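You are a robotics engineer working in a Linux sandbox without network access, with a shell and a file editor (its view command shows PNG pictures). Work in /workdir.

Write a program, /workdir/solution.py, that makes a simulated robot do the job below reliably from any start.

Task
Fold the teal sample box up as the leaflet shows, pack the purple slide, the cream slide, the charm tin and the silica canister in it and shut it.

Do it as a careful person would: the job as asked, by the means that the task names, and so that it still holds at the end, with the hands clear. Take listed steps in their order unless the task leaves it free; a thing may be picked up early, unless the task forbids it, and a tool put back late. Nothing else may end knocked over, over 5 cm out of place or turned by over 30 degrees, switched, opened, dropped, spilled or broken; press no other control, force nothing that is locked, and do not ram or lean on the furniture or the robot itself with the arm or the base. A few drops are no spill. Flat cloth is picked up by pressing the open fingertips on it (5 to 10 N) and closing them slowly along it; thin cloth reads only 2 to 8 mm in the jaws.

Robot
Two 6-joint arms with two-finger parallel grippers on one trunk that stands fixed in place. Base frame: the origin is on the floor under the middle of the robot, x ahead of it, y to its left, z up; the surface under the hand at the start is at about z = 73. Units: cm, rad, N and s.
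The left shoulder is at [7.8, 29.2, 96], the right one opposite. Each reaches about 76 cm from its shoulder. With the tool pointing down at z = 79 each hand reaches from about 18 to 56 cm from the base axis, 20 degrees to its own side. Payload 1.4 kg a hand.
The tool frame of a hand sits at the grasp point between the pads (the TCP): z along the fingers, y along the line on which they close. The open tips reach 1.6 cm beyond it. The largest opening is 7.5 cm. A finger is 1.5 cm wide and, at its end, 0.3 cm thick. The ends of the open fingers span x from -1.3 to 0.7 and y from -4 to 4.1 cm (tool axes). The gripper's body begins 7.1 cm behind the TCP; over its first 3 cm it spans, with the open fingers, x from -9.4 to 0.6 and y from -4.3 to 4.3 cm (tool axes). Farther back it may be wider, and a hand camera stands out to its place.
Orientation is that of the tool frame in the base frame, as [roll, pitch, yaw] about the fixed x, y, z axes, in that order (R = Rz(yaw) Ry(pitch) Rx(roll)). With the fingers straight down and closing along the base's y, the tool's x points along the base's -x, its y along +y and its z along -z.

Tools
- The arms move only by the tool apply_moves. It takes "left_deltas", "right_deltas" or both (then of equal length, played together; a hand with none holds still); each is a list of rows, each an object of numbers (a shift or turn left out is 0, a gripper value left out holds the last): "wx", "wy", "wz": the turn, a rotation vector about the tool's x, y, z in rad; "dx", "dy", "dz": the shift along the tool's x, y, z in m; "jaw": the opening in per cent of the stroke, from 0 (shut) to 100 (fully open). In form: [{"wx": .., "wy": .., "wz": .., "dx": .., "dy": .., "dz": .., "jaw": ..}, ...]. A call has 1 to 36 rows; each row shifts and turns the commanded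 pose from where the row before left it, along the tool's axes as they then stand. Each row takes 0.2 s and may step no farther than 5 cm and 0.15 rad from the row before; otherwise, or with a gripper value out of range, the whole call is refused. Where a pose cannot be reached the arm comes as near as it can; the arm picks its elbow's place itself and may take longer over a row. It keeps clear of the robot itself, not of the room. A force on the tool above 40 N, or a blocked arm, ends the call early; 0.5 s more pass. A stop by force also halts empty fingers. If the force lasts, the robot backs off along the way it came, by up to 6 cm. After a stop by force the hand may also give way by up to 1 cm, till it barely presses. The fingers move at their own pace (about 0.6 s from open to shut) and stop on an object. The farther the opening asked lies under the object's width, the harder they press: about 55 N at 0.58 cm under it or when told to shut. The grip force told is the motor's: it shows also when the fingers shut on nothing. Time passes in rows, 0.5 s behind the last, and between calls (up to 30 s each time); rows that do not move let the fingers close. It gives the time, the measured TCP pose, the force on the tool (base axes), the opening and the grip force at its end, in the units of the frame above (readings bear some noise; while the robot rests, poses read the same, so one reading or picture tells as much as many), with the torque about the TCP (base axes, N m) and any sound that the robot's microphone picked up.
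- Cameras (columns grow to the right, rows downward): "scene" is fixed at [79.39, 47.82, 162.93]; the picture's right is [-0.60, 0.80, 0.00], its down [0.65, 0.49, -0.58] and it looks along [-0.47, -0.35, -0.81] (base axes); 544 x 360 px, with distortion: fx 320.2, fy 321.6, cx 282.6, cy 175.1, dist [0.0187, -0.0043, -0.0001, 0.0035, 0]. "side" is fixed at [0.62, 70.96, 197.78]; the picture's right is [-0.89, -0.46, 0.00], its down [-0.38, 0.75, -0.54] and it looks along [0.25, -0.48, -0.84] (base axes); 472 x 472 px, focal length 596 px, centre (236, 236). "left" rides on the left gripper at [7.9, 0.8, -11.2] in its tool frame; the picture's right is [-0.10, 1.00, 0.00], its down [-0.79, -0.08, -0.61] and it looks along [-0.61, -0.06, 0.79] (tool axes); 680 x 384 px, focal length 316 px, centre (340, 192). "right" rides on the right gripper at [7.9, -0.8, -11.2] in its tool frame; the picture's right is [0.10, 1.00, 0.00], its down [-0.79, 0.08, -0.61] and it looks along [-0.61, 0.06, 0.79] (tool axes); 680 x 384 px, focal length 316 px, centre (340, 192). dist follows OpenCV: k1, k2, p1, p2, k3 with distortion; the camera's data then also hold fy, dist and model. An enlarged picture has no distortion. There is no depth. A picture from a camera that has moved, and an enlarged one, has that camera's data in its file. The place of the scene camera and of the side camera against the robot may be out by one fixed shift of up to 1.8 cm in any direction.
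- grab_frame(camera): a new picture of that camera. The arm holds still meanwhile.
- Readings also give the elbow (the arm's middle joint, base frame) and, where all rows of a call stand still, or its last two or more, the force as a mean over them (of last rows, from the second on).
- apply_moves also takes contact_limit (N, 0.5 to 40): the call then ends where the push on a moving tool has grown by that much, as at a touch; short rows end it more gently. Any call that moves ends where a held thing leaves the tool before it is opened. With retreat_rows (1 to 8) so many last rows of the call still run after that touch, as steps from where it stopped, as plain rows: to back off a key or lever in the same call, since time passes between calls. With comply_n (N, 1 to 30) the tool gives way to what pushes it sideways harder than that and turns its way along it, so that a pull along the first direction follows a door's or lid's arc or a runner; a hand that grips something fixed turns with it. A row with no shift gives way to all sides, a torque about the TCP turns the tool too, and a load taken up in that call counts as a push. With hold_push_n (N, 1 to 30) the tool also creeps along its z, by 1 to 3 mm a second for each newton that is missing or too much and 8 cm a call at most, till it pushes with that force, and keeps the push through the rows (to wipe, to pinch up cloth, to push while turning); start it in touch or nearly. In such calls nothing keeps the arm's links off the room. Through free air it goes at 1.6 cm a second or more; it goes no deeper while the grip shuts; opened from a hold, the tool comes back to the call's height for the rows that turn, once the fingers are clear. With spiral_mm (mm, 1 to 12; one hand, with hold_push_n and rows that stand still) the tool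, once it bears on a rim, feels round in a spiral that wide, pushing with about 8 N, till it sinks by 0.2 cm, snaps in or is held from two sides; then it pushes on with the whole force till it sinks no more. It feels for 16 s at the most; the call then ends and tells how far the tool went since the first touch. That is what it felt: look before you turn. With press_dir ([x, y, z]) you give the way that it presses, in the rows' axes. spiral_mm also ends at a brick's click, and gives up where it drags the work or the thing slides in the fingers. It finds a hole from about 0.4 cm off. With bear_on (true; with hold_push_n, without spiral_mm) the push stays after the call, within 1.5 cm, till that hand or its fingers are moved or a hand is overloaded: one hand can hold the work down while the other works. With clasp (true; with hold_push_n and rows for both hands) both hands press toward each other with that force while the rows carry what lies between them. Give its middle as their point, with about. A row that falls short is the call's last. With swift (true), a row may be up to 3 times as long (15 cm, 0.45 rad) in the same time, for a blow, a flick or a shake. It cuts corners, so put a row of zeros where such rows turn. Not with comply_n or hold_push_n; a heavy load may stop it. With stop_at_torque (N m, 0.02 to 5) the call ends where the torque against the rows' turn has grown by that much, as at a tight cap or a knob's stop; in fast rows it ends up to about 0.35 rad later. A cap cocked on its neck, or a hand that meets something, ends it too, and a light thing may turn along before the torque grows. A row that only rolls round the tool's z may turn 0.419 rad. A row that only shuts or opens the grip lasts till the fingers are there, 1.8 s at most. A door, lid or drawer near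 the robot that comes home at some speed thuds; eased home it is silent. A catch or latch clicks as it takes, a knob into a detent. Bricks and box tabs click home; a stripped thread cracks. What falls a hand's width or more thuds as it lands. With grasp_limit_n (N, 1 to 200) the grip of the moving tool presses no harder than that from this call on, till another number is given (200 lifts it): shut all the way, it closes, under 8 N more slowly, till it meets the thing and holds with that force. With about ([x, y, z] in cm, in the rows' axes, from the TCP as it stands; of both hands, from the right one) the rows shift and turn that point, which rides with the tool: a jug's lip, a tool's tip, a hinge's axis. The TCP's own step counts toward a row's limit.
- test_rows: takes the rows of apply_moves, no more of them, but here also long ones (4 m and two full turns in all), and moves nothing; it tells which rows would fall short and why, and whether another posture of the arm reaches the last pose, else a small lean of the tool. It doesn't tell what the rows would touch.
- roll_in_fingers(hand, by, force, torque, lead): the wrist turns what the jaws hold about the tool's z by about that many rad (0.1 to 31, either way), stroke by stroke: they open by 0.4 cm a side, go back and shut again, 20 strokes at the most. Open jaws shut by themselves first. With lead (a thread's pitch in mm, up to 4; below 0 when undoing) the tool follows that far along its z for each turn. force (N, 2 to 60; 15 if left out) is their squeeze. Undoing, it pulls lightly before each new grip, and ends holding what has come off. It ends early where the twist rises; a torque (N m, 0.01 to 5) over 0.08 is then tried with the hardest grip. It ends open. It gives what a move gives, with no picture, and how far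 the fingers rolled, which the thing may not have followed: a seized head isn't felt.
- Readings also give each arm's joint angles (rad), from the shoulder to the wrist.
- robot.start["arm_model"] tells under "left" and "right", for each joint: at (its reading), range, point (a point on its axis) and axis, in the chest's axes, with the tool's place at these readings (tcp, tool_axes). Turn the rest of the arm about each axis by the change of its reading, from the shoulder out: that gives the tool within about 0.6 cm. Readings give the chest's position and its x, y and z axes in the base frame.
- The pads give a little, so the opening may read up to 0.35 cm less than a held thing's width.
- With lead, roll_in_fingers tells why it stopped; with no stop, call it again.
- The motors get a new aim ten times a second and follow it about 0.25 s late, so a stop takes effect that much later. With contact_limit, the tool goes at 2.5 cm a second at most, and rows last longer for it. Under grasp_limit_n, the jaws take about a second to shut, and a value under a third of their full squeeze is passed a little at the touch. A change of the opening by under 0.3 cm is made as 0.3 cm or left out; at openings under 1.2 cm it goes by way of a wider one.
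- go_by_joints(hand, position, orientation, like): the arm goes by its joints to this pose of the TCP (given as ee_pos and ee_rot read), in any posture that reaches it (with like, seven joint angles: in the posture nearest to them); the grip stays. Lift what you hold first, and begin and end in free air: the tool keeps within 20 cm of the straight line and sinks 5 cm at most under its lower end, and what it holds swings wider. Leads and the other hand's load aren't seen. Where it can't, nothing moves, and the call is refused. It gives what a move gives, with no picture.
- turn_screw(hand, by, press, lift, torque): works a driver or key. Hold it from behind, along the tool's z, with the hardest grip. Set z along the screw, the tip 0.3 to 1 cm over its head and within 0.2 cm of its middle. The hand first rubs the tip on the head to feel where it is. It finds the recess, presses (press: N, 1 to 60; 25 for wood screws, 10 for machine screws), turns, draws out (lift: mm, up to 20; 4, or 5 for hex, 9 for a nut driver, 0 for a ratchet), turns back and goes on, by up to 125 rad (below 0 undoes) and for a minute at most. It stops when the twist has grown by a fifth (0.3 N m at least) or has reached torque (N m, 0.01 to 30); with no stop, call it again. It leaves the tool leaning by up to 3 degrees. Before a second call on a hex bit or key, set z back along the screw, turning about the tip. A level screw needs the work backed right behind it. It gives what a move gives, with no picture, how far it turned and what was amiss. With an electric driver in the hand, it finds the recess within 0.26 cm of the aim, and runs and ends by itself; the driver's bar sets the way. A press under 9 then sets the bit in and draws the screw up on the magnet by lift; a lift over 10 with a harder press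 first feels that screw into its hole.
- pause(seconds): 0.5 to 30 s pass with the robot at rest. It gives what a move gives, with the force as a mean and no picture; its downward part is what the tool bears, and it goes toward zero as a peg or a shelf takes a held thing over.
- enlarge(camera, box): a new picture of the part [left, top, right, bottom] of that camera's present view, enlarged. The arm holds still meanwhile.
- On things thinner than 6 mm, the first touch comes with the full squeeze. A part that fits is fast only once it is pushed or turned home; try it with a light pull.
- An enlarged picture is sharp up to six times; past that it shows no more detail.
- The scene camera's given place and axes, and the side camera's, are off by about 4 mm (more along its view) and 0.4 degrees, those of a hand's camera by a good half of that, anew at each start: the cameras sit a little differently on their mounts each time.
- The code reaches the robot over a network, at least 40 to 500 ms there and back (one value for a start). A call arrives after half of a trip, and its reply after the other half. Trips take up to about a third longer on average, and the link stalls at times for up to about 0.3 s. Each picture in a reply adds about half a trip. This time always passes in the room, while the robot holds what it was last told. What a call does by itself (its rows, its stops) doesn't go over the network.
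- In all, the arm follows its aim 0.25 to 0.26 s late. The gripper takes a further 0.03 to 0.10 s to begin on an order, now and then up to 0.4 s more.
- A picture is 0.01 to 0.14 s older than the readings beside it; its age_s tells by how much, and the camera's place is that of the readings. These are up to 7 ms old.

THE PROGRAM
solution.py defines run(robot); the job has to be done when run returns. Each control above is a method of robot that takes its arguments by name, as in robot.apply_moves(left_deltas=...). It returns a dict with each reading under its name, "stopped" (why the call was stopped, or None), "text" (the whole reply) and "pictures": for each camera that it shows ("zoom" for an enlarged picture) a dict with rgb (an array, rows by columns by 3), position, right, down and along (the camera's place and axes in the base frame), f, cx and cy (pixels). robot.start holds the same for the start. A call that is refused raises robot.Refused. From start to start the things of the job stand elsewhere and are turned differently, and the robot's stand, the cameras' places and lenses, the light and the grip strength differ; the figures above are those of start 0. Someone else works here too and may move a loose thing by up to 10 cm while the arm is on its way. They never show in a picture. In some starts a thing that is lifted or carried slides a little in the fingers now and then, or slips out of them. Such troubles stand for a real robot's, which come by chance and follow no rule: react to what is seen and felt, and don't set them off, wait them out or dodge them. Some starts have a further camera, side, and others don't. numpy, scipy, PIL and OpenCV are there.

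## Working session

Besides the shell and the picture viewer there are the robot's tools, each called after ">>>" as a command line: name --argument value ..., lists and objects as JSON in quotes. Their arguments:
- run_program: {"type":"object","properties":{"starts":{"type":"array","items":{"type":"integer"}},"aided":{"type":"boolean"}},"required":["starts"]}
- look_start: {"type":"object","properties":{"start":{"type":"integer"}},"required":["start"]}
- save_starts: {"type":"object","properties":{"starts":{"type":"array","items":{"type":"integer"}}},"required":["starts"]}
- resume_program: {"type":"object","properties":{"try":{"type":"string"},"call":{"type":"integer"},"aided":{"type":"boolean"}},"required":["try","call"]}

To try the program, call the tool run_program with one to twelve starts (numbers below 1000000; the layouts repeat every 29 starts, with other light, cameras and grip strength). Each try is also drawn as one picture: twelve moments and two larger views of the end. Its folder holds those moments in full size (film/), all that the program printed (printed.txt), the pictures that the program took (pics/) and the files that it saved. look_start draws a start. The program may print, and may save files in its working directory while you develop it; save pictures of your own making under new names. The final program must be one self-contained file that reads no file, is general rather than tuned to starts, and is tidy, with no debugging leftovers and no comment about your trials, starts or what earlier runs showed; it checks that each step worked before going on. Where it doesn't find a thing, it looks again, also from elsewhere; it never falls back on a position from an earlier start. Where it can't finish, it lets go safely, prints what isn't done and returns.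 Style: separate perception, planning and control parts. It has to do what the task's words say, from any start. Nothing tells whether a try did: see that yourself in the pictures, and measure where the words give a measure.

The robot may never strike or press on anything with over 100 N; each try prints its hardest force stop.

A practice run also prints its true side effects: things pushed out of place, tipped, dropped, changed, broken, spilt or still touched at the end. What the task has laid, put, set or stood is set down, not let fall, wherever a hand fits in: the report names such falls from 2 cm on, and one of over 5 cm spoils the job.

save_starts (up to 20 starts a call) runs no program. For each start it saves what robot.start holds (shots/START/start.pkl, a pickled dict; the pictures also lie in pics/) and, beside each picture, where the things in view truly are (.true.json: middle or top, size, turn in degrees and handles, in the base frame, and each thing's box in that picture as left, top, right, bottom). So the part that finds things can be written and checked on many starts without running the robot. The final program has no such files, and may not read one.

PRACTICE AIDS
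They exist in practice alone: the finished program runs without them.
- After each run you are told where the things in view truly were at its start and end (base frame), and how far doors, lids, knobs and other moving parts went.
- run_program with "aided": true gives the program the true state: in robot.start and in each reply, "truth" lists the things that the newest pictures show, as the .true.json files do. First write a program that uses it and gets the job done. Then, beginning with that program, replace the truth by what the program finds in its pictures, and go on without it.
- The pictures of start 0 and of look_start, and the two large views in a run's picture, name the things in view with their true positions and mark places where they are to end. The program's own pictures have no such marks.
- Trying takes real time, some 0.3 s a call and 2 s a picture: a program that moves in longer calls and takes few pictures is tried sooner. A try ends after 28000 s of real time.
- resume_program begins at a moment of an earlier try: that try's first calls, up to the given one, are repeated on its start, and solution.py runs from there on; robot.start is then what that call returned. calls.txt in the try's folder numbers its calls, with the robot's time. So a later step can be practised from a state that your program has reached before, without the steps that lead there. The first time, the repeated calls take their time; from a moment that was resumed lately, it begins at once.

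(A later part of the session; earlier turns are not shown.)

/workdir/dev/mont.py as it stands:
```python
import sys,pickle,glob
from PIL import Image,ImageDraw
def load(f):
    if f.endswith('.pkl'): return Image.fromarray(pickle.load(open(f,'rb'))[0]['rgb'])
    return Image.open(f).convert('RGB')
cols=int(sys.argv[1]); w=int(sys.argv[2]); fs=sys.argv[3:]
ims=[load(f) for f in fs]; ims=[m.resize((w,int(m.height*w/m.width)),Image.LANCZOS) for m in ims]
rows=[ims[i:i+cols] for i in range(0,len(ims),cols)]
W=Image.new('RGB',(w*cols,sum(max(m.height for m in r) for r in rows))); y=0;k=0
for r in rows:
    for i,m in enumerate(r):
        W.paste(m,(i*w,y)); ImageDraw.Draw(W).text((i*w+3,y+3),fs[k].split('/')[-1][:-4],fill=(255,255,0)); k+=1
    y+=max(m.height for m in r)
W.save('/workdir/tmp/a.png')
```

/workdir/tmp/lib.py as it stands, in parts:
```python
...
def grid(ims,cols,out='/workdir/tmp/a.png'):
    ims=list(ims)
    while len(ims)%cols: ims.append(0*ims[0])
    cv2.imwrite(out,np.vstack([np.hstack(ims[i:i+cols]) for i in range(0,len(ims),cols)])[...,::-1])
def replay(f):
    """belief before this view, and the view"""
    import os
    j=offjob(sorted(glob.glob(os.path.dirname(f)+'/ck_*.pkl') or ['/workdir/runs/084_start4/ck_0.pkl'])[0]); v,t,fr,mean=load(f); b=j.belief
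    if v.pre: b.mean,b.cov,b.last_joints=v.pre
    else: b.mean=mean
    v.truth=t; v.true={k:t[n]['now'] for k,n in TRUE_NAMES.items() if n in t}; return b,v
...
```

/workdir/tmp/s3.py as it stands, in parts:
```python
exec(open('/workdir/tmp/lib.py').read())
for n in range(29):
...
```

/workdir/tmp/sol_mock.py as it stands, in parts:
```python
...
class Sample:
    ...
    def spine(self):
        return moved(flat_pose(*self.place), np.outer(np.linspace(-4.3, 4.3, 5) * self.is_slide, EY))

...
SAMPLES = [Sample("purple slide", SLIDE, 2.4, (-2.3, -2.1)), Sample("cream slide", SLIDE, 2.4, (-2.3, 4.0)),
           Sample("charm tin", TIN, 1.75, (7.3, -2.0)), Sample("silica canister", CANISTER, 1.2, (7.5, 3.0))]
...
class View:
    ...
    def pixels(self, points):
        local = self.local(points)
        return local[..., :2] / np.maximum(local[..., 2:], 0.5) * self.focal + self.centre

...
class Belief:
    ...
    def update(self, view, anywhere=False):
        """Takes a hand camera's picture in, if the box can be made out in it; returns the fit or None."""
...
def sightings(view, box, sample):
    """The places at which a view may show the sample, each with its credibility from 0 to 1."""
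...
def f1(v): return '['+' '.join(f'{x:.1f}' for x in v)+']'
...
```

>>> run_program --starts '[1,3,7,11]' --aided true

```text
start 1: the program ran to its end; ended at 1847 s after 629 calls; force stops 0; side effects: none; picture: runs/101_start1/film.png
truly, at the start (base frame, cm): teal sample box middle [41.2, 4.8, 73.1], turned 161.0 degrees; purple slide middle [39.0, 35.6, 75.2], turned -84.0 degrees; teal sample box inside top [41.1, 4.6, 73.3], turned 161.0 degrees; cream slide middle [63.1, 36.7, 75.2], turned -53.0 degrees; charm tin middle [31.9, -32.4, 74.1], turned 32.0 degrees; silica canister middle [56.2, -42.4, 74.5], turned -149.0 degrees; teal sample box lid middle [34.3, -14.8, 73.1], turned to -0.0 degrees (shut 90.0, open 0.0); teal sample box right lid wing middle [22.5, -11.0, 73.1], turned to 0.0 degrees (shut 90.0, open 0.0); teal sample box right front ear middle [31.7, 18.9, 73.1], turned to -0.0 degrees (shut 90.0, open 0.0); teal sample box back wall middle [37.7, -5.3, 73.1], turned to -0.0 degrees (shut 90.0, open 0.0); teal sample box right side middle [28.3, 9.3, 73.1], turned to 0.0 degrees (shut 90.0, open 0.0); teal sample box lid flap middle [31.1, -23.9, 73.1], turned to -0.0 degrees (shut 90.0, open 0.0); teal sample box right back ear middle [24.9, -0.4, 73.1], turned to 0.0 degrees (shut 90.0, open 0.0); teal sample box front wall middle [44.7, 14.8, 73.1], turned to -0.0 degrees (shut 90.0, open 0.0); teal sample box left lid wing middle [45.9, -19.3, 73.1], turned to 0.0 degrees (shut 90.0, open 0.0); teal sample box wall top middle [45.8, 17.9, 73.1], turned to -0.0 degrees (shut 90.0, open 0.0)
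truly, at the end (base frame, cm): teal sample box middle [42.5, 5.1, 73.1], turned 179.0 degrees; purple slide middle [44.5, 7.5, 75.5], turned -93.0 degrees; teal sample box inside top [42.4, 4.9, 73.3], turned 179.0 degrees; cream slide middle [45.1, 1.4, 75.5], turned -93.0 degrees; charm tin middle [35.4, 7.3, 74.4], turned 60.0 degrees; silica canister middle [35.4, 2.4, 74.8], turned -28.0 degrees; teal sample box wall top middle [42.6, 12.4, 79.1], turned to 83.4 degrees (shut 90.0, open 0.0); teal sample box right front ear middle [34.9, 12.6, 76.1], turned to 89.6 degrees (shut 90.0, open 0.0); teal sample box front wall middle [42.6, 12.8, 76.1], turned to 89.6 degrees (shut 90.0, open 0.0); teal sample box inner wall middle [42.6, 12.1, 76.2], turned to 95.9 degrees (shut 90.0, open 0.0); teal sample box lid flap middle [42.6, 11.6, 76.0], turned to 85.7 degrees (shut 90.0, open 0.0); teal sample box left front ear middle [50.3, 12.3, 76.1], turned to 89.6 degrees (shut 90.0, open 0.0); teal sample box right side middle [31.8, 5.3, 76.1], turned to 89.6 degrees (shut 90.0, open 0.0); teal sample box right lid wing middle [32.4, 4.9, 76.5], turned to 93.8 degrees (shut 90.0, open 0.0); teal sample box lid middle [42.4, 4.4, 78.8], turned to 94.1 degrees (shut 90.0, open 0.0); gift tray middle [45.0, 65.0, 74.1], turned -90.0 degrees
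truly, parts that move: teal sample box lid turns from 90 (shut) to 0 (open) degrees: -0 at the start, -0.6 to 94.1 on the way, 94.1 at the end; teal sample box right lid wing turns from 90 (shut) to 0 (open) degrees: 0 at the start, 0 to 172 on the way, 93.8 at the end; teal sample box right front ear turns from 90 (shut) to 0 (open) degrees: -0 at the start, -26.8 to 172 on the way, 89.6 at the end; teal sample box back wall turns from 90 (shut) to 0 (open) degrees: -0 at the start, -1.5 to 90.5 on the way, 88 at the end; teal sample box right side turns from 90 (shut) to 0 (open) degrees: 0 at the start, 0 to 146.4 on the way, 89.6 at the end; teal sample box lid flap turns from 90 (shut) to 0 (open) degrees: -0 at the start, -0 to 104.8 on the way, 85.7 at the end; teal sample box right back ear turns from 90 (shut) to 0 (open) degrees: 0 at the start, -27 to 172 on the way, 89.6 at the end; teal sample box front wall turns from 90 (shut) to 0 (open) degrees: -0 at the start, -1.3 to 90.6 on the way, 89.6 at the end
0 c29 [24.9 -55.0 2.5]
1 c59 purp>table char>table
2 c196 boxx2 boxx2 s-=10x2 s-=89 box s+=8 s+=85
3 c327 fe+=94 be+=94 fe-=88x2 box be-=91
4 c399 inner=6 front=42 front=91 tabs
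5 c522 w-=12 w-=95 box w+=9 w+=93 flap=9 flap=55 back=31
6 c538 purp>box
7 c556 crea>box
8 c573 char>box
9 c590 sili>box
10 c628 lid=87 lid=92
END [42.5 5.1 179.0] front=90 top=83 inner=96 back=88? lid=94 flap=86 s+=90 s-=90? fe+=90 fe-=90 be+=90? be-=90? w+=94 w-=94? purp[-2.0 -2.4 2.5] crea[-2.7 3.7 2.5] char[7.1 -2.1 1.4] sili[7.1 2.8 1.8]

start 3: the program ran to its end; ended at 1564 s after 524 calls; force stops 0; side effects: none; picture: runs/101_start3/film.png
truly, at the start (base frame, cm): teal sample box middle [34.2, -10.7, 73.1], turned 26.0 degrees; purple slide middle [32.2, 28.2, 75.2], turned 69.0 degrees; teal sample box inside top [34.1, -10.6, 73.3], turned 26.0 degrees; cream slide middle [51.5, 25.4, 75.2], turned -46.0 degrees; charm tin middle [25.0, -33.8, 74.1], turned 148.0 degrees; silica canister middle [42.8, -41.1, 74.5], turned 19.0 degrees; teal sample box front wall middle [38.8, -20.3, 73.1], turned to -0.0 degrees (shut 90.0, open 0.0); teal sample box wall top middle [40.2, -23.3, 73.1], turned to -0.0 degrees (shut 90.0, open 0.0); teal sample box inner wall middle [41.6, -26.2, 73.1], turned to -0.0 degrees (shut 90.0, open 0.0); teal sample box left front ear middle [26.4, -25.9, 73.1], turned to -0.0 degrees (shut 90.0, open 0.0); teal sample box lid middle [25.2, 7.9, 73.1], turned to -0.0 degrees (shut 90.0, open 0.0); teal sample box left side middle [21.9, -16.6, 73.1], turned to 0.0 degrees (shut 90.0, open 0.0); teal sample box back wall middle [29.6, -1.2, 73.1], turned to -0.0 degrees (shut 90.0, open 0.0); teal sample box lid flap middle [21.0, 16.6, 73.1], turned to 0.0 degrees (shut 90.0, open 0.0); teal sample box right lid wing middle [36.3, 13.6, 73.1], turned to 0.0 degrees (shut 90.0, open 0.0); teal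 sample box right front ear middle [50.9, -14.1, 73.1], turned to -0.0 degrees (shut 90.0, open 0.0)
truly, at the end (base frame, cm): teal sample box middle [41.7, -6.6, 73.1], turned -1.0 degrees; purple slide middle [32.0, 36.3, 75.2], turned 89.0 degrees; teal sample box inside top [41.7, -6.5, 73.3], turned -1.0 degrees; cream slide middle [49.2, 36.6, 75.2], turned -120.0 degrees; charm tin middle [25.0, -33.8, 74.1], turned 148.0 degrees; silica canister middle [42.8, -41.1, 74.5], turned 19.0 degrees; teal sample box lid flap middle [42.0, 18.4, 86.2], turned to 54.4 degrees (shut 90.0, open 0.0); teal sample box left lid wing middle [31.8, 11.4, 82.1], turned to 92.2 degrees (shut 90.0, open 0.0); teal sample box left front ear middle [33.9, -13.9, 76.1], turned to 89.6 degrees (shut 90.0, open 0.0); teal sample box wall top middle [41.6, -14.0, 79.1], turned to 85.5 degrees (shut 90.0, open 0.0); teal sample box lid middle [41.9, 12.2, 80.0], turned to 0.0 degrees (shut 90.0, open 0.0); teal sample box front wall middle [41.6, -14.3, 76.1], turned to 89.5 degrees (shut 90.0, open 0.0); teal sample box inner wall middle [41.6, -13.6, 76.2], turned to 93.8 degrees (shut 90.0, open 0.0); gift tray middle [40.0, 60.0, 74.1], turned -90.0 degrees; teal sample box left side middle [31.0, -6.5, 76.1], turned to 89.3 degrees (shut 90.0, open 0.0); teal sample box right front ear middle [49.4, -14.1, 76.1], turned to 89.6 degrees (shut 90.0, open 0.0)
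truly, parts that move: teal sample box front wall turns from 90 (shut) to 0 (open) degrees: -0 at the start, -0.2 to 90.8 on the way, 89.5 at the end; teal sample box wall top turns from 90 (shut) to 0 (open) degrees: -0 at the start, -0.3 to 97.1 on the way, 85.5 at the end; teal sample box inner wall turns from 90 (shut) to 0 (open) degrees: -0 at the start, -0 to 109.1 on the way, 93.8 at the end; teal sample box left front ear turns from 90 (shut) to 0 (open) degrees: -0 at the start, -28.2 to 172 on the way, 89.6 at the end; teal sample box lid turns from 90 (shut) to 0 (open) degrees: -0 at the start, -0.1 to 7.4 on the way, 0 at the end; teal sample box left side turns from 90 (shut) to 0 (open) degrees: 0 at the start, 0 to 147.4 on the way, 89.3 at the end; teal sample box back wall turns from 90 (shut) to 0 (open) degrees: -0 at the start, -1.5 to 31.4 on the way, 31.4 at the end; teal sample box lid flap turns from 90 (shut) to 0 (open) degrees: 0 at the start, 0 to 103.9 on the way, 54.4 at the end
0 c29 [19.0 -60.7 -0.5]
1 c64 purp>table crea>table
2 c179 boxx2 s+=7x2 s+=90 box s-=10 s-=86
3 c277 fe-=97 be-=96 fe+=95 box be+=92
4 c346 inner=6 front=44 front=89 tabs
5 c484 w+=15 w+=94 box w-=13x2 w-=92 flap=11 flap=55 back=32
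FAIL packing the purple slide 519 the purple slide cannot be moved purp>box purp>box purp>box purp>box purp>box [41.7 -6.6 -1.0] front=90 top=86 inner=94 back=31? flap=54 s+=90? s-=89 fe+=90? fe-=90 be+=92? be-=94? w+=94? w-=92

start 7: the program ran to its end; ended at 2293 s after 889 calls; force stops 0; side effects: none; picture: runs/101_start7/film.png
truly, at the start (base frame, cm): teal sample box middle [51.7, 7.7, 73.1], turned 160.0 degrees; purple slide middle [67.1, 48.0, 75.2], turned -82.0 degrees; teal sample box inside top [51.6, 7.5, 73.3], turned 160.0 degrees; cream slide middle [45.1, 38.8, 75.2], turned 104.0 degrees; charm tin middle [67.9, -30.0, 74.1], turned -22.0 degrees; silica canister middle [55.0, -36.5, 74.5], turned -144.0 degrees; teal sample box lid flap middle [41.5, -20.9, 73.1], turned to -0.0 degrees (shut 90.0, open 0.0); teal sample box right front ear middle [42.3, 21.9, 73.1], turned to -0.0 degrees (shut 90.0, open 0.0); teal sample box lid middle [44.7, -11.9, 73.1], turned to 0.0 degrees (shut 90.0, open 0.0); teal sample box left lid wing middle [56.4, -16.4, 73.1], turned to 0.0 degrees (shut 90.0, open 0.0)
truly, at the end (base frame, cm): teal sample box middle [46.5, 5.9, 73.1], turned 179.0 degrees; purple slide middle [49.3, 8.3, 75.5], turned -93.0 degrees; teal sample box inside top [46.5, 5.7, 73.3], turned 179.0 degrees; cream slide middle [43.7, 2.1, 75.5], turned 86.0 degrees; charm tin middle [38.9, 8.5, 74.4], turned 113.0 degrees; silica canister middle [39.1, 3.3, 76.1], turned 140.0 degrees; teal sample box lid flap middle [46.0, -19.7, 85.5], turned to 54.0 degrees (shut 90.0, open 0.0); teal sample box right lid wing middle [36.0, -12.2, 81.7], turned to 92.1 degrees (shut 90.0, open 0.0);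 teal sample box right front ear middle [38.9, 13.4, 76.2], turned to 89.6 degrees (shut 90.0, open 0.0); teal sample box wall top middle [46.6, 13.3, 79.1], turned to 86.4 degrees (shut 90.0, open 0.0); teal sample box lid middle [46.2, -13.1, 79.5], turned to -0.8 degrees (shut 90.0, open 0.0); teal sample box front wall middle [46.6, 13.6, 76.1], turned to 89.5 degrees (shut 90.0, open 0.0); teal sample box inner wall middle [46.6, 12.9, 76.2], turned to 92.9 degrees (shut 90.0, open 0.0); teal sample box right side middle [35.8, 6.1, 76.1], turned to 89.0 degrees (shut 90.0, open 0.0); teal sample box left front ear middle [54.3, 13.1, 76.1], turned to 89.6 degrees (shut 90.0, open 0.0); teal sample box left lid wing middle [56.2, -12.6, 81.7], turned to 94.2 degrees (shut 90.0, open 0.0)
truly, parts that move: teal sample box lid flap turns from 90 (shut) to 0 (open) degrees: -0 at the start, -0 to 103.5 on the way, 54 at the end; teal sample box right front ear turns from 90 (shut) to 0 (open) degrees: -0 at the start, -11.5 to 172 on the way, 89.6 at the end; teal sample box lid turns from 90 (shut) to 0 (open) degrees: 0 at the start, -0.8 to 7.4 on the way, -0.8 at the end; teal sample box left lid wing turns from 90 (shut) to 0 (open) degrees: 0 at the start, 0 to 172 on the way, 94.2 at the end; teal sample box right lid wing turns from 90 (shut) to 0 (open) degrees: 0 at the start, 0 to 172 on the way, 92.1 at the end; teal sample box right side turns from 90 (shut) to 0 (open) degrees: 0 at the start, 0 to 138.5 on the way, 89 at the end; teal sample box right back ear turns from 90 (shut) to 0 (open) degrees: 0 at the start, -11.6 to 172 on the way, 93.5 at the end; teal sample box back wall turns from 90 (shut) to 0 (open) degrees: -0 at the start, -0.1 to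 31.9 on the way, 29.7 at the end
0 c29 [32.8 -45.4 1.0]
1 c46 crea>table
2 c185 boxx3 s-=9 s-=89 box s+=15 s+=86x2
3 c286 fe+=95 be+=94 box fe-=90 be-=93
4 c344 inner=4 front=44 front=89
5 c471 w-=14 w-=95 box w+=9 w+=94 flap=13 flap=54 back=32
6 c490 purp>box
7 c505 crea>box
8 c523 char>box
FAIL packing the silica canister 884 the silica canister cannot be moved sili>box sili>box sili>box sili>box sili>box [46.5 5.9 179.0] front=90? top=86? inner=93? back=30 lid=-1 flap=54 s+=89? s-=90? fe+=90 fe-=90? be+=94 be-=91? w+=92 w-=94

start 11: the program ran to its end; ended at 1964 s after 629 calls; force stops 0; side effects: none; picture: runs/101_start11/film.png
truly, at the start (base frame, cm): teal sample box middle [49.9, 10.1, 73.1], turned 158.0 degrees; purple slide middle [46.6, 49.1, 75.2], turned 26.0 degrees; teal sample box inside top [49.9, 10.0, 73.3], turned 158.0 degrees; cream slide middle [71.4, 46.0, 75.2], turned -132.0 degrees; charm tin middle [66.8, -7.3, 74.1], turned 130.0 degrees; silica canister middle [73.4, -11.3, 74.5], turned -54.0 degrees; teal sample box right front ear middle [41.2, 24.8, 73.1], turned to -0.0 degrees (shut 90.0, open 0.0); teal sample box right side middle [37.3, 15.3, 73.1], turned to -0.0 degrees (shut 90.0, open 0.0); teal sample box right back ear middle [33.5, 5.8, 73.1], turned to 0.0 degrees (shut 90.0, open 0.0); teal sample box front wall middle [54.0, 20.0, 73.1], turned to -0.0 degrees (shut 90.0, open 0.0); teal sample box wall top middle [55.2, 23.0, 73.1], turned to -0.0 degrees (shut 90.0, open 0.0); teal sample box lid flap middle [38.4, -18.0, 73.1], turned to 0.0 degrees (shut 90.0, open 0.0); teal sample box inner wall middle [56.4, 26.0, 73.1], turned to -0.0 degrees (shut 90.0, open 0.0);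 teal sample box back wall middle [45.9, 0.3, 73.1], turned to -0.0 degrees (shut 90.0, open 0.0); teal sample box right lid wing middle [30.4, -4.7, 73.1], turned to 0.0 degrees (shut 90.0, open 0.0); teal sample box left lid wing middle [53.5, -14.1, 73.1], turned to 0.0 degrees (shut 90.0, open 0.0)
truly, at the end (base frame, cm): teal sample box middle [44.7, 6.9, 73.1], turned -178.0 degrees; purple slide middle [47.0, 9.6, 75.5], turned -94.0 degrees; teal sample box inside top [44.7, 6.7, 73.3], turned -178.0 degrees; cream slide middle [46.8, 3.6, 75.5], turned -91.0 degrees; charm tin middle [37.7, 8.5, 74.4], turned 116.0 degrees; silica canister middle [38.7, 5.3, 74.8], turned -38.0 degrees; teal sample box right front ear middle [36.7, 14.0, 76.1], turned to 89.6 degrees (shut 90.0, open 0.0); teal sample box wall top middle [44.4, 14.2, 79.1], turned to 86.4 degrees (shut 90.0, open 0.0); teal sample box front wall middle [44.4, 14.6, 76.1], turned to 89.5 degrees (shut 90.0, open 0.0); teal sample box inner wall middle [44.4, 13.8, 76.2], turned to 92.9 degrees (shut 90.0, open 0.0); teal sample box lid flap middle [44.5, 13.4, 75.9], turned to 85.2 degrees (shut 90.0, open 0.0); teal sample box right side middle [34.0, 6.6, 76.1], turned to 89.7 degrees (shut 90.0, open 0.0); teal sample box right lid wing middle [34.7, 6.1, 76.5], turned to 95.1 degrees (shut 90.0, open 0.0); teal sample box left front ear middle [52.1, 14.4, 76.1], turned to 89.6 degrees (shut 90.0, open 0.0); teal sample box lid middle [44.7, 6.2, 78.7], turned to 94.6 degrees (shut 90.0, open 0.0); teal sample box right back ear middle [37.2, -0.7, 76.1], turned to 89.6 degrees (shut 90.0, open 0.0)
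truly, parts that move: teal sample box right front ear turns from 90 (shut) to 0 (open) degrees: -0 at the start, -45.4 to 172 on the way, 89.6 at the end; teal sample box right side turns from 90 (shut) to 0 (open) degrees: -0 at the start, -0 to 151.8 on the way, 89.7 at the end; teal sample box right back ear turns from 90 (shut) to 0 (open) degrees: 0 at the start, -45.8 to 172 on the way, 89.6 at the end; teal sample box front wall turns from 90 (shut) to 0 (open) degrees: -0 at the start, -0.2 to 90.7 on the way, 89.5 at the end; teal sample box wall top turns from 90 (shut) to 0 (open) degrees: -0 at the start, -0.1 to 98.1 on the way, 86.4 at the end; teal sample box lid flap turns from 90 (shut) to 0 (open) degrees: 0 at the start, 0 to 103.5 on the way, 85.2 at the end; teal sample box inner wall turns from 90 (shut) to 0 (open) degrees: -0 at the start, -0 to 108.1 on the way, 92.9 at the end; teal sample box back wall turns from 90 (shut) to 0 (open) degrees: -0 at the start, -0.2 to 90.6 on the way, 88 at the end
0 c32 [32.1 -46.3 -0.5]
1 c50 char>table
2 c190 boxx3 s-=13 s-=90 box s+=13 s+=89x2
3 c296 fe+=97 be+=95 box fe-=95 be-=96
4 c369 inner=6 front=43 front=89 tabs
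5 c499 w-=15 w-=95 box w+=12 w+=95 flap=11 flap=55 back=32
6 c515 purp>box
7 c552 crea>box (no way) crea>table crea>box
8 c569 char>box
9 c586 sili>box
10 c628 lid=85 lid=92
END [44.7 6.9 -178.0] front=90 top=86 inner=93 back=88? lid=95 flap=85 s+=90 s-=90? fe+=90 fe-=90 be+=90 be-=90? w+=95 w-=95? purp[-2.4 -2.6 2.5] crea[-2.0 3.4 2.5] char[6.9 -1.8 1.4] sili[6.1 1.4 1.8]
```

```bash
cd /workdir && cat dev/ev.py | head -20; grep -E "##|LOOK" runs/101_start3/log.txt | awk '$1>=484' | cut -c1-170 | head -16; echo; grep -E "##|LOOK" runs/101_start7/log.txt | awk '$1>=490 && $1<560' | cut -c1-170
```

```text
"""events of a run: ev.py RUN FIRST LAST [crease names to show]"""
import sys,re,glob
d=sorted(glob.glob(f'/workdir/runs/{int(sys.argv[1].split("_")[0]):03d}_'+('start'+sys.argv[1].split('_')[1] if '_' in sys.argv[1] else '*')))[0]
a,b=int(sys.argv[2]),int(sys.argv[3]); names=sys.argv[4:]; n=0; last=None; out=[]
for l in open(d+'/log.txt'):
    m=re.match(r'(\d+) (\S+)',l)
    if m: n=int(m.group(1))
    if not a<=n<=b: continue
    if not m:
        if names and 'feel' in l and out: out[-1]+=' '+re.sub(r'feel push (\S+) lag (\S+) give (\S+)',r'P\1 L\2',l.strip())
        continue
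    k=m.group(2)
    if k=='apply_moves':
        st=re.search(r"\] (.*?) \[(.*?)\] (\[.*?\])(.*)",l)
        vals=dict(re.findall(r'(\S+?)=(-?\d+)',st.group(4))); cur=(st.group(3),[vals.get(x,'0') for x in names])
        if st.group(1)!='None' or st.group(2): out.append(f"{n} {st.group(1)[:150]} {st.group(2)[:80]}")
        if names and cur!=last: out.append(f"{n} {l.split()[2][2]} {cur[0] if not last or cur[0]!=last[0] else ''} {' '.join(cur[1])}")
        last=cur
    elif k=='test':
        if '[]' not in l: out.append(l.strip()[:150])
484 LOOK left 0.95 n210 err[0.7 -0.4 -0.3] top82/86
484 ## STEP packing the purple slide
489 LOOK left -1.00 n0 err[0.7 -0.4 -0.3] top82/86
489 ## SIGHT purple slide [33.2 36.4 449.2] [32.0 36.3 75.2 89.0 0.0]
489 ## CARRY purple slide [33.2 36.4 449.2] True
492 LOOK left 0.78 n59 err[0.7 -0.4 -0.2] top82/86
492 ## SIGHT purple slide None [32.0 36.3 75.2 89.0 0.0]
495 LOOK left -1.00 n0 err[0.7 -0.4 -0.2] top82/86
495 ## SIGHT purple slide [33.2 36.4 449.2] [32.0 36.3 75.2 89.0 0.0]
495 ## CARRY purple slide [33.2 36.4 449.2] True
498 LOOK left 0.77 n58 err[0.7 -0.3 -0.2] top82/86
498 ## SIGHT purple slide None [32.0 36.3 75.2 89.0 0.0]
501 LOOK left -1.00 n0 err[0.7 -0.3 -0.2] top82/86
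501 ## SIGHT purple slide [33.2 36.4 449.6] [32.0 36.3 75.2 89.0 0.0]
501 ## CARRY purple slide [33.2 36.4 449.6] True
504 LOOK left 0.76 n58 err[0.7 -0.3 -0.2] top82/86

490 LOOK left 0.91 n104 err[-1.4 0.9 1.9] top81/86 inner97/93
490 ## SIGHT purple slide [48.0 9.5 267.1] [49.5 8.5 75.5 -94.0 0.0]
490 ## STEP packing the cream slide
493 LOOK left -1.00 n0 err[-1.4 0.9 1.9] top81/86 inner97/93
493 ## SIGHT cream slide [44.4 45.4 90.5] [46.8 44.1 75.2 89.0 0.0]
493 ## CARRY cream slide [44.4 45.4 90.5] True
496 LOOK left 0.95 n41 err[-1.4 1.0 1.9] top81/86 inner97/93
496 ## SIGHT cream slide [44.6 45.0 91.2] [46.8 44.1 75.2 89.0 0.0]
496 ## GRASP left m=-1.00 p=[39.9 44.9 74.7] z=[0.00 0.00 -1.00] x=[-1.00 -0.02 0.00]
499 ## HELD True 3.67
499 ## BEGIN left m=-0.02 p=[2.4 4.0 1.7] z=[0.00 0.00 -1.00] x=[1.00 0.00 0.00]
501 LOOK left 0.84 n92 err[-1.4 0.9 1.7] top81/86 inner97/93
505 LOOK left 0.75 n47 err[-1.4 1.2 1.7] top81/86 inner97/93
505 ## SIGHT cream slide [42.5 3.0 446.6] [43.9 2.2 75.5 85.0 0.0]
505 ## STEP packing the charm tin
509 LOOK right -1.00 n0 err[-1.4 1.2 1.7] top81/86 inner97/93
509 ## SIGHT charm tin [67.4 -28.5 -0.0] [67.9 -30.0 74.1 -22.0 0.0]
509 ## CARRY charm tin [67.4 -28.5 -0.0] True
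512 LOOK right -1.00 n0 err[-1.4 1.2 1.7] top81/86 inner97/93
512 ## SIGHT charm tin [67.2 -28.3 0.0] [67.9 -30.0 74.1 -22.0 0.0]
512 ## GRASP right m=-0.95 p=[66.4 -28.1 74.7] z=[0.57 -0.15 -0.81] x=[-0.78 0.21 -0.59]
515 ## HELD True 3.36
515 ## BEGIN right m=-0.73 p=[6.9 -1.3 1.7] z=[0.29 -0.51 -0.81] x=[-0.40 0.70 -0.59]
518 LOOK right 0.89 n86 err[-1.4 1.2 1.7] top81/86 inner97/93
523 LOOK left 0.89 n79 err[-1.2 1.2 0.7] top81/86 inner97/93
523 ## SIGHT charm tin [37.5 9.4 0.0] [38.9 8.5 74.4 113.0 0.0]
523 ## STEP packing the silica canister
527 LOOK right -1.00 n0 err[-1.2 1.2 0.7] top81/86 inner97/93
527 ## SIGHT silica canister [54.7 -35.4 0.0] [55.0 -36.5 74.5 -144.0 0.0]
527 ## CARRY silica canister [54.7 -35.4 0.0] True
530 LOOK right 0.89 n25 err[-1.2 1.2 0.7] top81/86 inner97/93
530 ## SIGHT silica canister [54.7 -35.2 0.0] [55.0 -36.5 74.5 -144.0 0.0]
530 ## GRASP right m=-0.05 p=[54.6 -35.7 74.7] z=[0.00 0.00 -1.00] x=[-0.26 -0.97 0.00]
533 ## HELD True 2.3
533 ## BEGIN right m=-0.52 p=[8.0 3.0 1.7] z=[0.00 0.00 -1.00] x=[1.00 -0.00 0.00]
535 LOOK right 0.89 n212 err[-1.3 1.2 0.8] top81/86 inner96/93
539 LOOK right 0.83 n128 err[-1.2 1.2 0.8] top81/86 inner96/93
539 ## SIGHT silica canister None [39.1 3.3 76.1 140.0 15.0]
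543 LOOK left 0.93 n71 err[-1.3 1.1 0.9] top81/86 inner96/93
543 ## SIGHT silica canister None [39.1 3.3 76.1 140.0 15.0]
546 LOOK left 0.93 n69 err[-1.3 1.1 0.9] top81/86 inner96/93
546 ## SIGHT silica canister None [39.1 3.3 76.1 140.0 15.0]
549 LOOK left 0.79 n159 err[-1.2 1.1 0.9] top81/86 inner96/93
549 ## SIGHT silica canister None [39.1 3.3 76.1 140.0 15.0]
553 LOOK right 0.82 n144 err[-1.2 1.1 0.9] top81/86 flap51/54
553 ## SIGHT silica canister None [39.1 3.3 76.1 140.0 15.0]
557 LOOK left 0.90 n133 err[-1.2 1.1 0.9] top81/86 inner96/93
557 ## SIGHT silica canister None [39.1 3.3 76.1 140.0 15.0]
```

```bash
cd /workdir && python3 dev/mont.py 2 1360 runs/101_start3/v492_left.jpg runs/101_start7/v496_left.jpg runs/101_start7/v501_left.jpg runs/101_start7/v539_right.jpg; sed -n '/^496 /,/^502 /p' runs/101_start7/log.txt | cut -c1-150
```

```text
496 LOOK left 0.95 n41 err[-1.4 1.0 1.9] top81/86 inner97/93
496 ## SIGHT cream slide [44.6 45.0 91.2] [46.8 44.1 75.2 89.0 0.0]
496 ## GRASP left m=-1.00 p=[39.9 44.9 74.7] z=[0.00 0.00 -1.00] x=[-1.00 -0.02 0.00]
497 apply_moves ['left_deltas'] None [] [46.7 6.2 178.0] front=90 top=86 inner=93 back=31? flap=54 s+=90? s-=90? fe+=90 fe-=90 be+=94? be-=91? w+=92 w
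      l gap 0.4 1d F[-1.5 0.3 2.5] w7.2 | r gap 0.4 1d F[0.6 -0.9 0.3] w7.48
498 apply_moves ['left_deltas', 'grasp_limit_n'] None [] [46.7 6.2 178.0] front=90 top=86 inner=93 back=31? flap=54 s+=90? s-=90? fe+=90 fe-=90 be+=94
      l gap 0.4 0d F[-1.0 -0.2 2.1] w3.67 | r gap 0.4 1d F[0.5 -0.1 0.1] w7.48
499 apply_moves ['left_deltas'] None [] [46.7 6.2 178.0] front=90 top=86 inner=93 back=31? flap=54 s+=90? s-=90? fe+=90 fe-=90 be+=94? be-=91? w+=92 w
      l gap 0.7 1d F[-0.7 -0.1 -0.1] w3.67 | r gap 0.4 1d F[0.8 -0.2 0.0] w7.48
499 ## HELD True 3.67
499 ## BEGIN left m=-0.02 p=[2.4 4.0 1.7] z=[0.00 0.00 -1.00] x=[1.00 0.00 0.00]
500 apply_moves ['left_deltas'] None [] [46.7 6.2 178.0] front=90 top=86 inner=93 back=31 flap=54? s+=90 s-=90 fe+=90 fe-=90? be+=94 be-=91 w+=92? w-=
      l gap 0.4 0d F[-1.8 1.5 -0.6] w3.67 | r gap 0.4 1d F[0.3 -0.2 -0.2] w7.48
501 LOOK left 0.84 n92 err[-1.4 0.9 1.7] top81/86 inner97/93
502 apply_moves ['left_deltas'] None [] [46.7 5.9 178.0] front=90 top=86 inner=93 back=30 flap=54? s+=90 s-=90 fe+=90 fe-=90? be+=94 be-=91 w+=92? w-=
```

View /workdir/tmp/a.png

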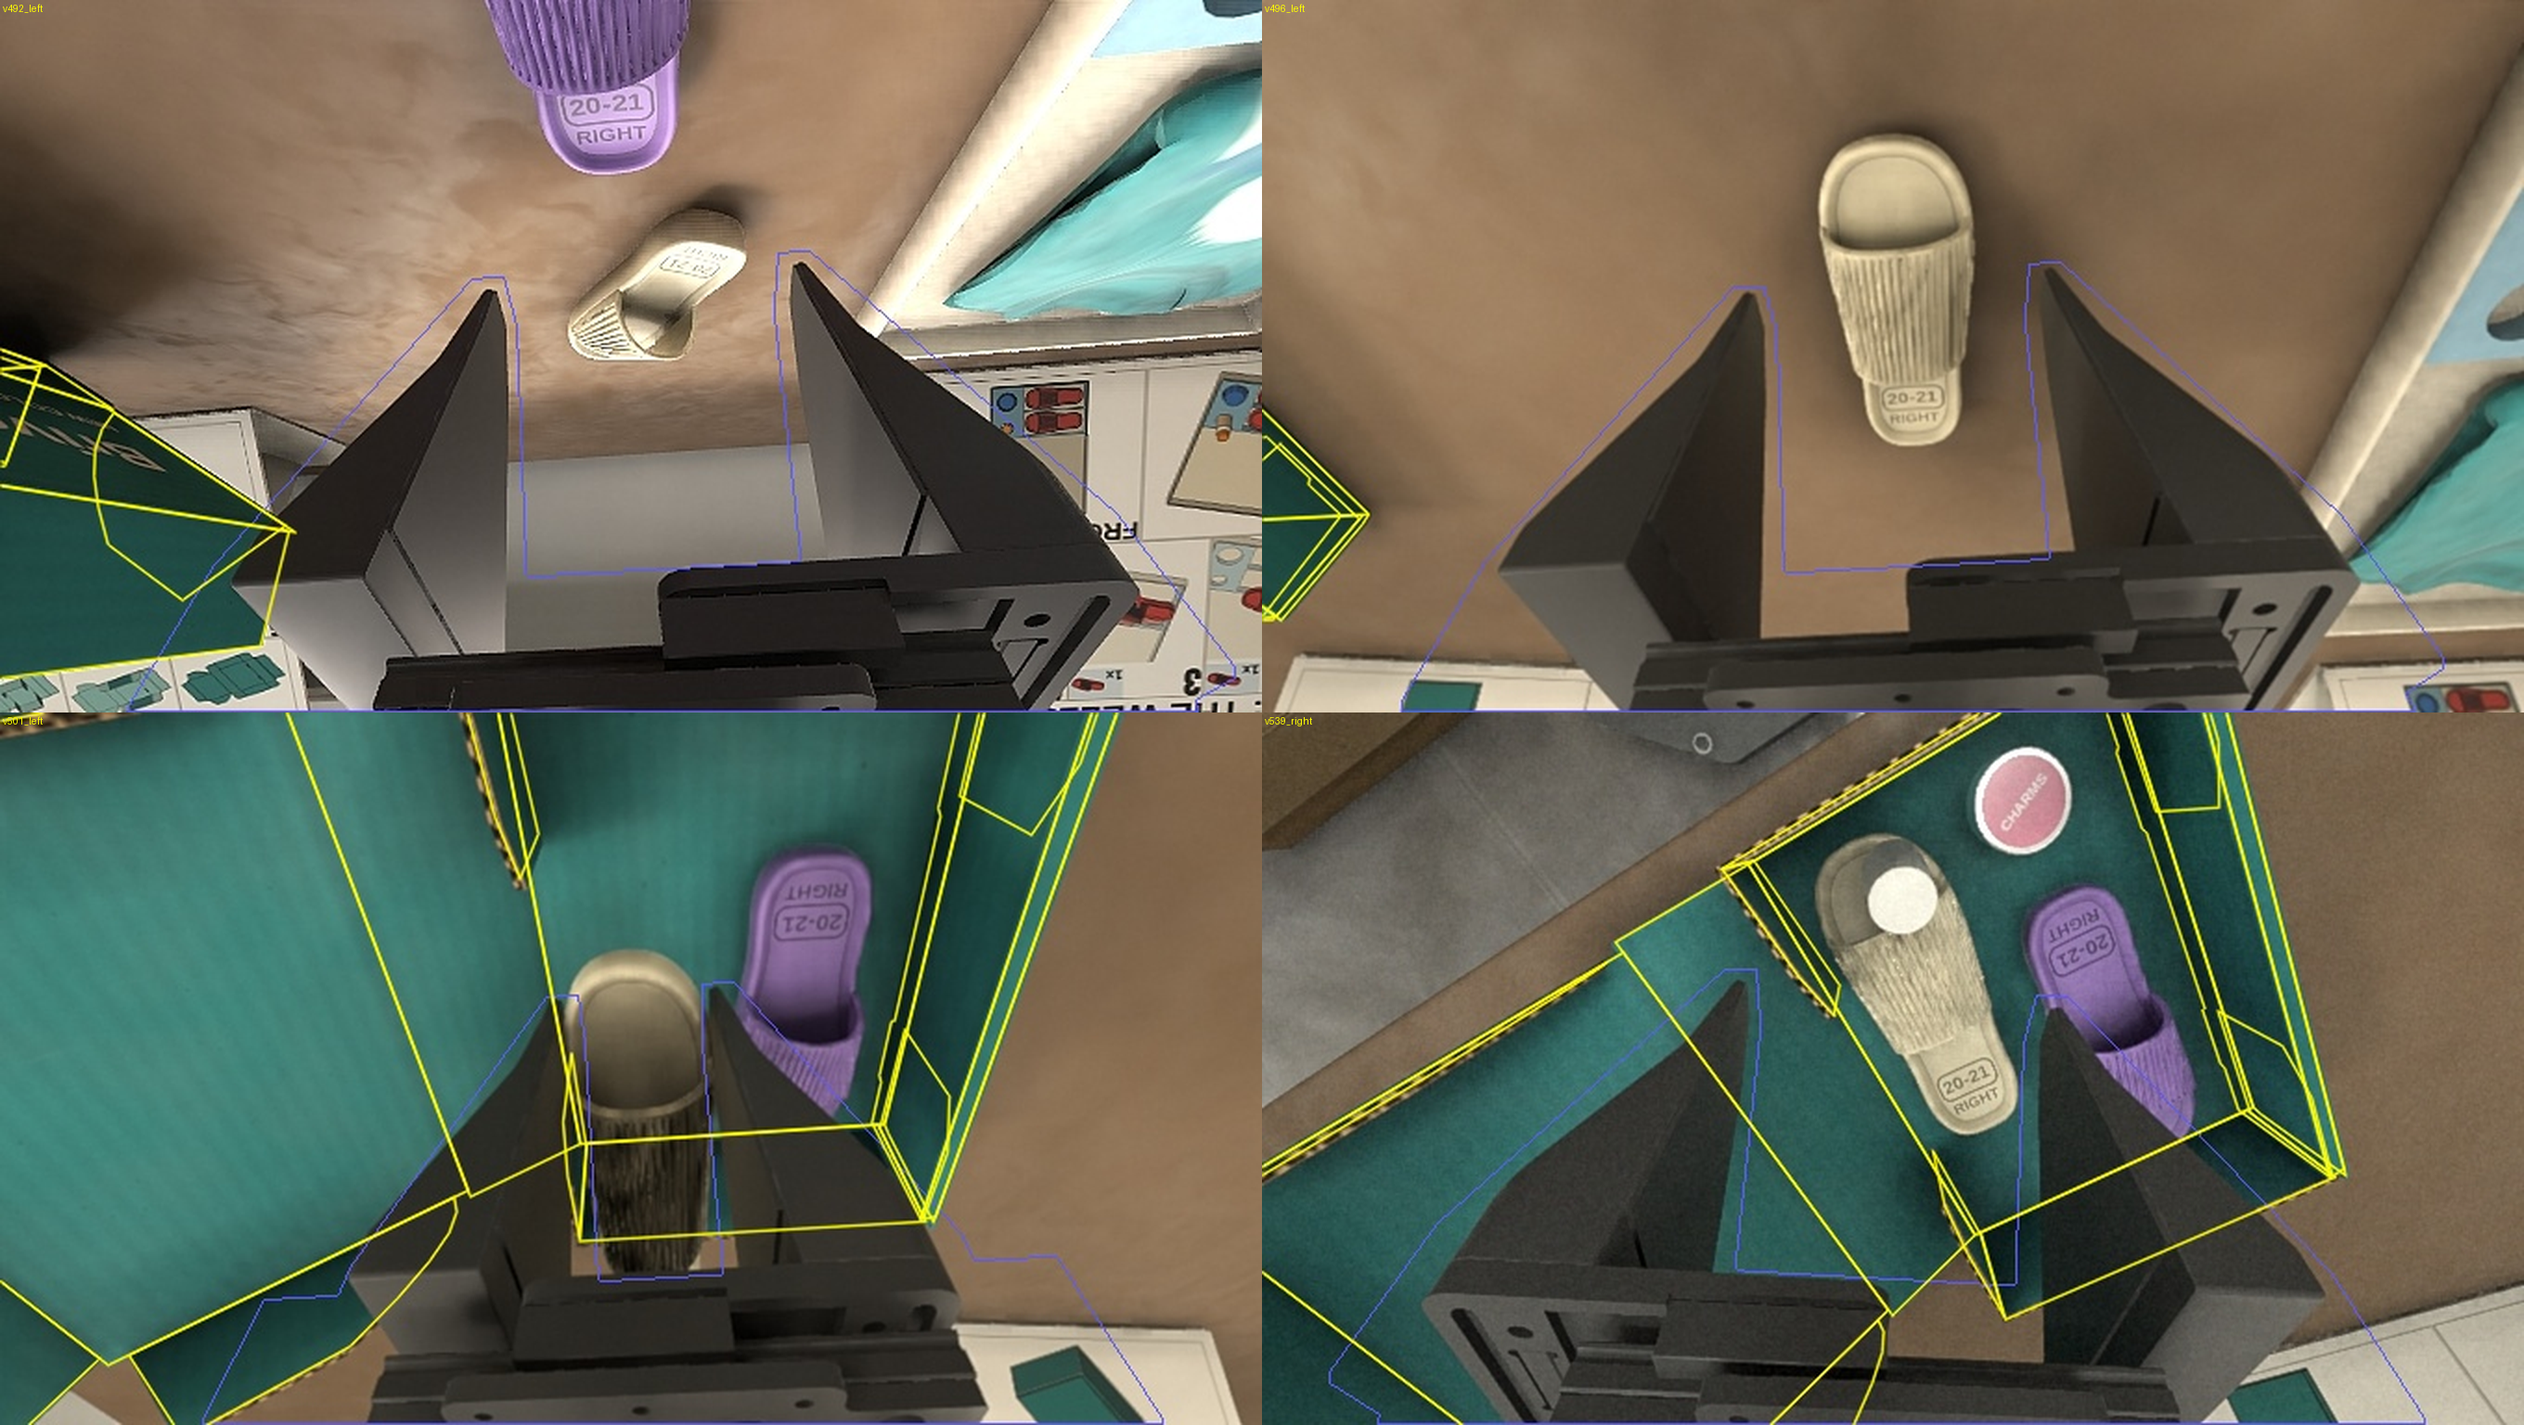

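```bash
cd /workdir && grep -E "##" runs/101_start7/log.txt | awk '$1>=557' | grep -v "None" | cut -c1-130 | head -14; cat > tmp/g1.py <<'E'
exec(open('/workdir/tmp/lib.py').read())
L=[l.split()[0] for l in open('runs/101_start7/log.txt') if 'SIGHT silica canister [' in l and int(l.split()[0])>540]
ims=[]
for n in L[:2]:
    b,v=replay(glob.glob(f'runs/101_start7/v{n}_*.vw')[0]); b.update(v); im=v.rgb.copy()
    for w,s in sightings(v,b.box,SAMPLES[3]):
        if w>.3: print(n,round(w,2),f1(s.place)); cv2.circle(im,tuple(int(t) for t in v.pixels(s.spine()[0])),25,(255,0,0),1)
    ims.append(im)
grid(ims,2)
E
python3 tmp/g1.py
```

```text
593 ## SIGHT silica canister [40.0 -1.0 -0.0] [39.1 3.3 76.1 140.0 15.0]
593 ## CARRY silica canister [40.0 -1.0 -0.0] True
664 ## SIGHT silica canister [40.0 -1.0 0.0] [39.1 3.3 76.1 140.0 15.0]
664 ## CARRY silica canister [40.0 -1.0 0.0] True
737 ## SIGHT silica canister [40.0 -1.0 0.0] [39.1 3.3 76.1 140.0 15.0]
737 ## CARRY silica canister [40.0 -1.0 0.0] True
810 ## SIGHT silica canister [40.0 -1.3 0.0] [39.1 3.3 76.1 140.0 15.0]
810 ## CARRY silica canister [40.0 -1.3 0.0] True
884 ## SIGHT silica canister [40.0 -1.3 -0.0] [39.1 3.3 76.1 140.0 15.0]
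```

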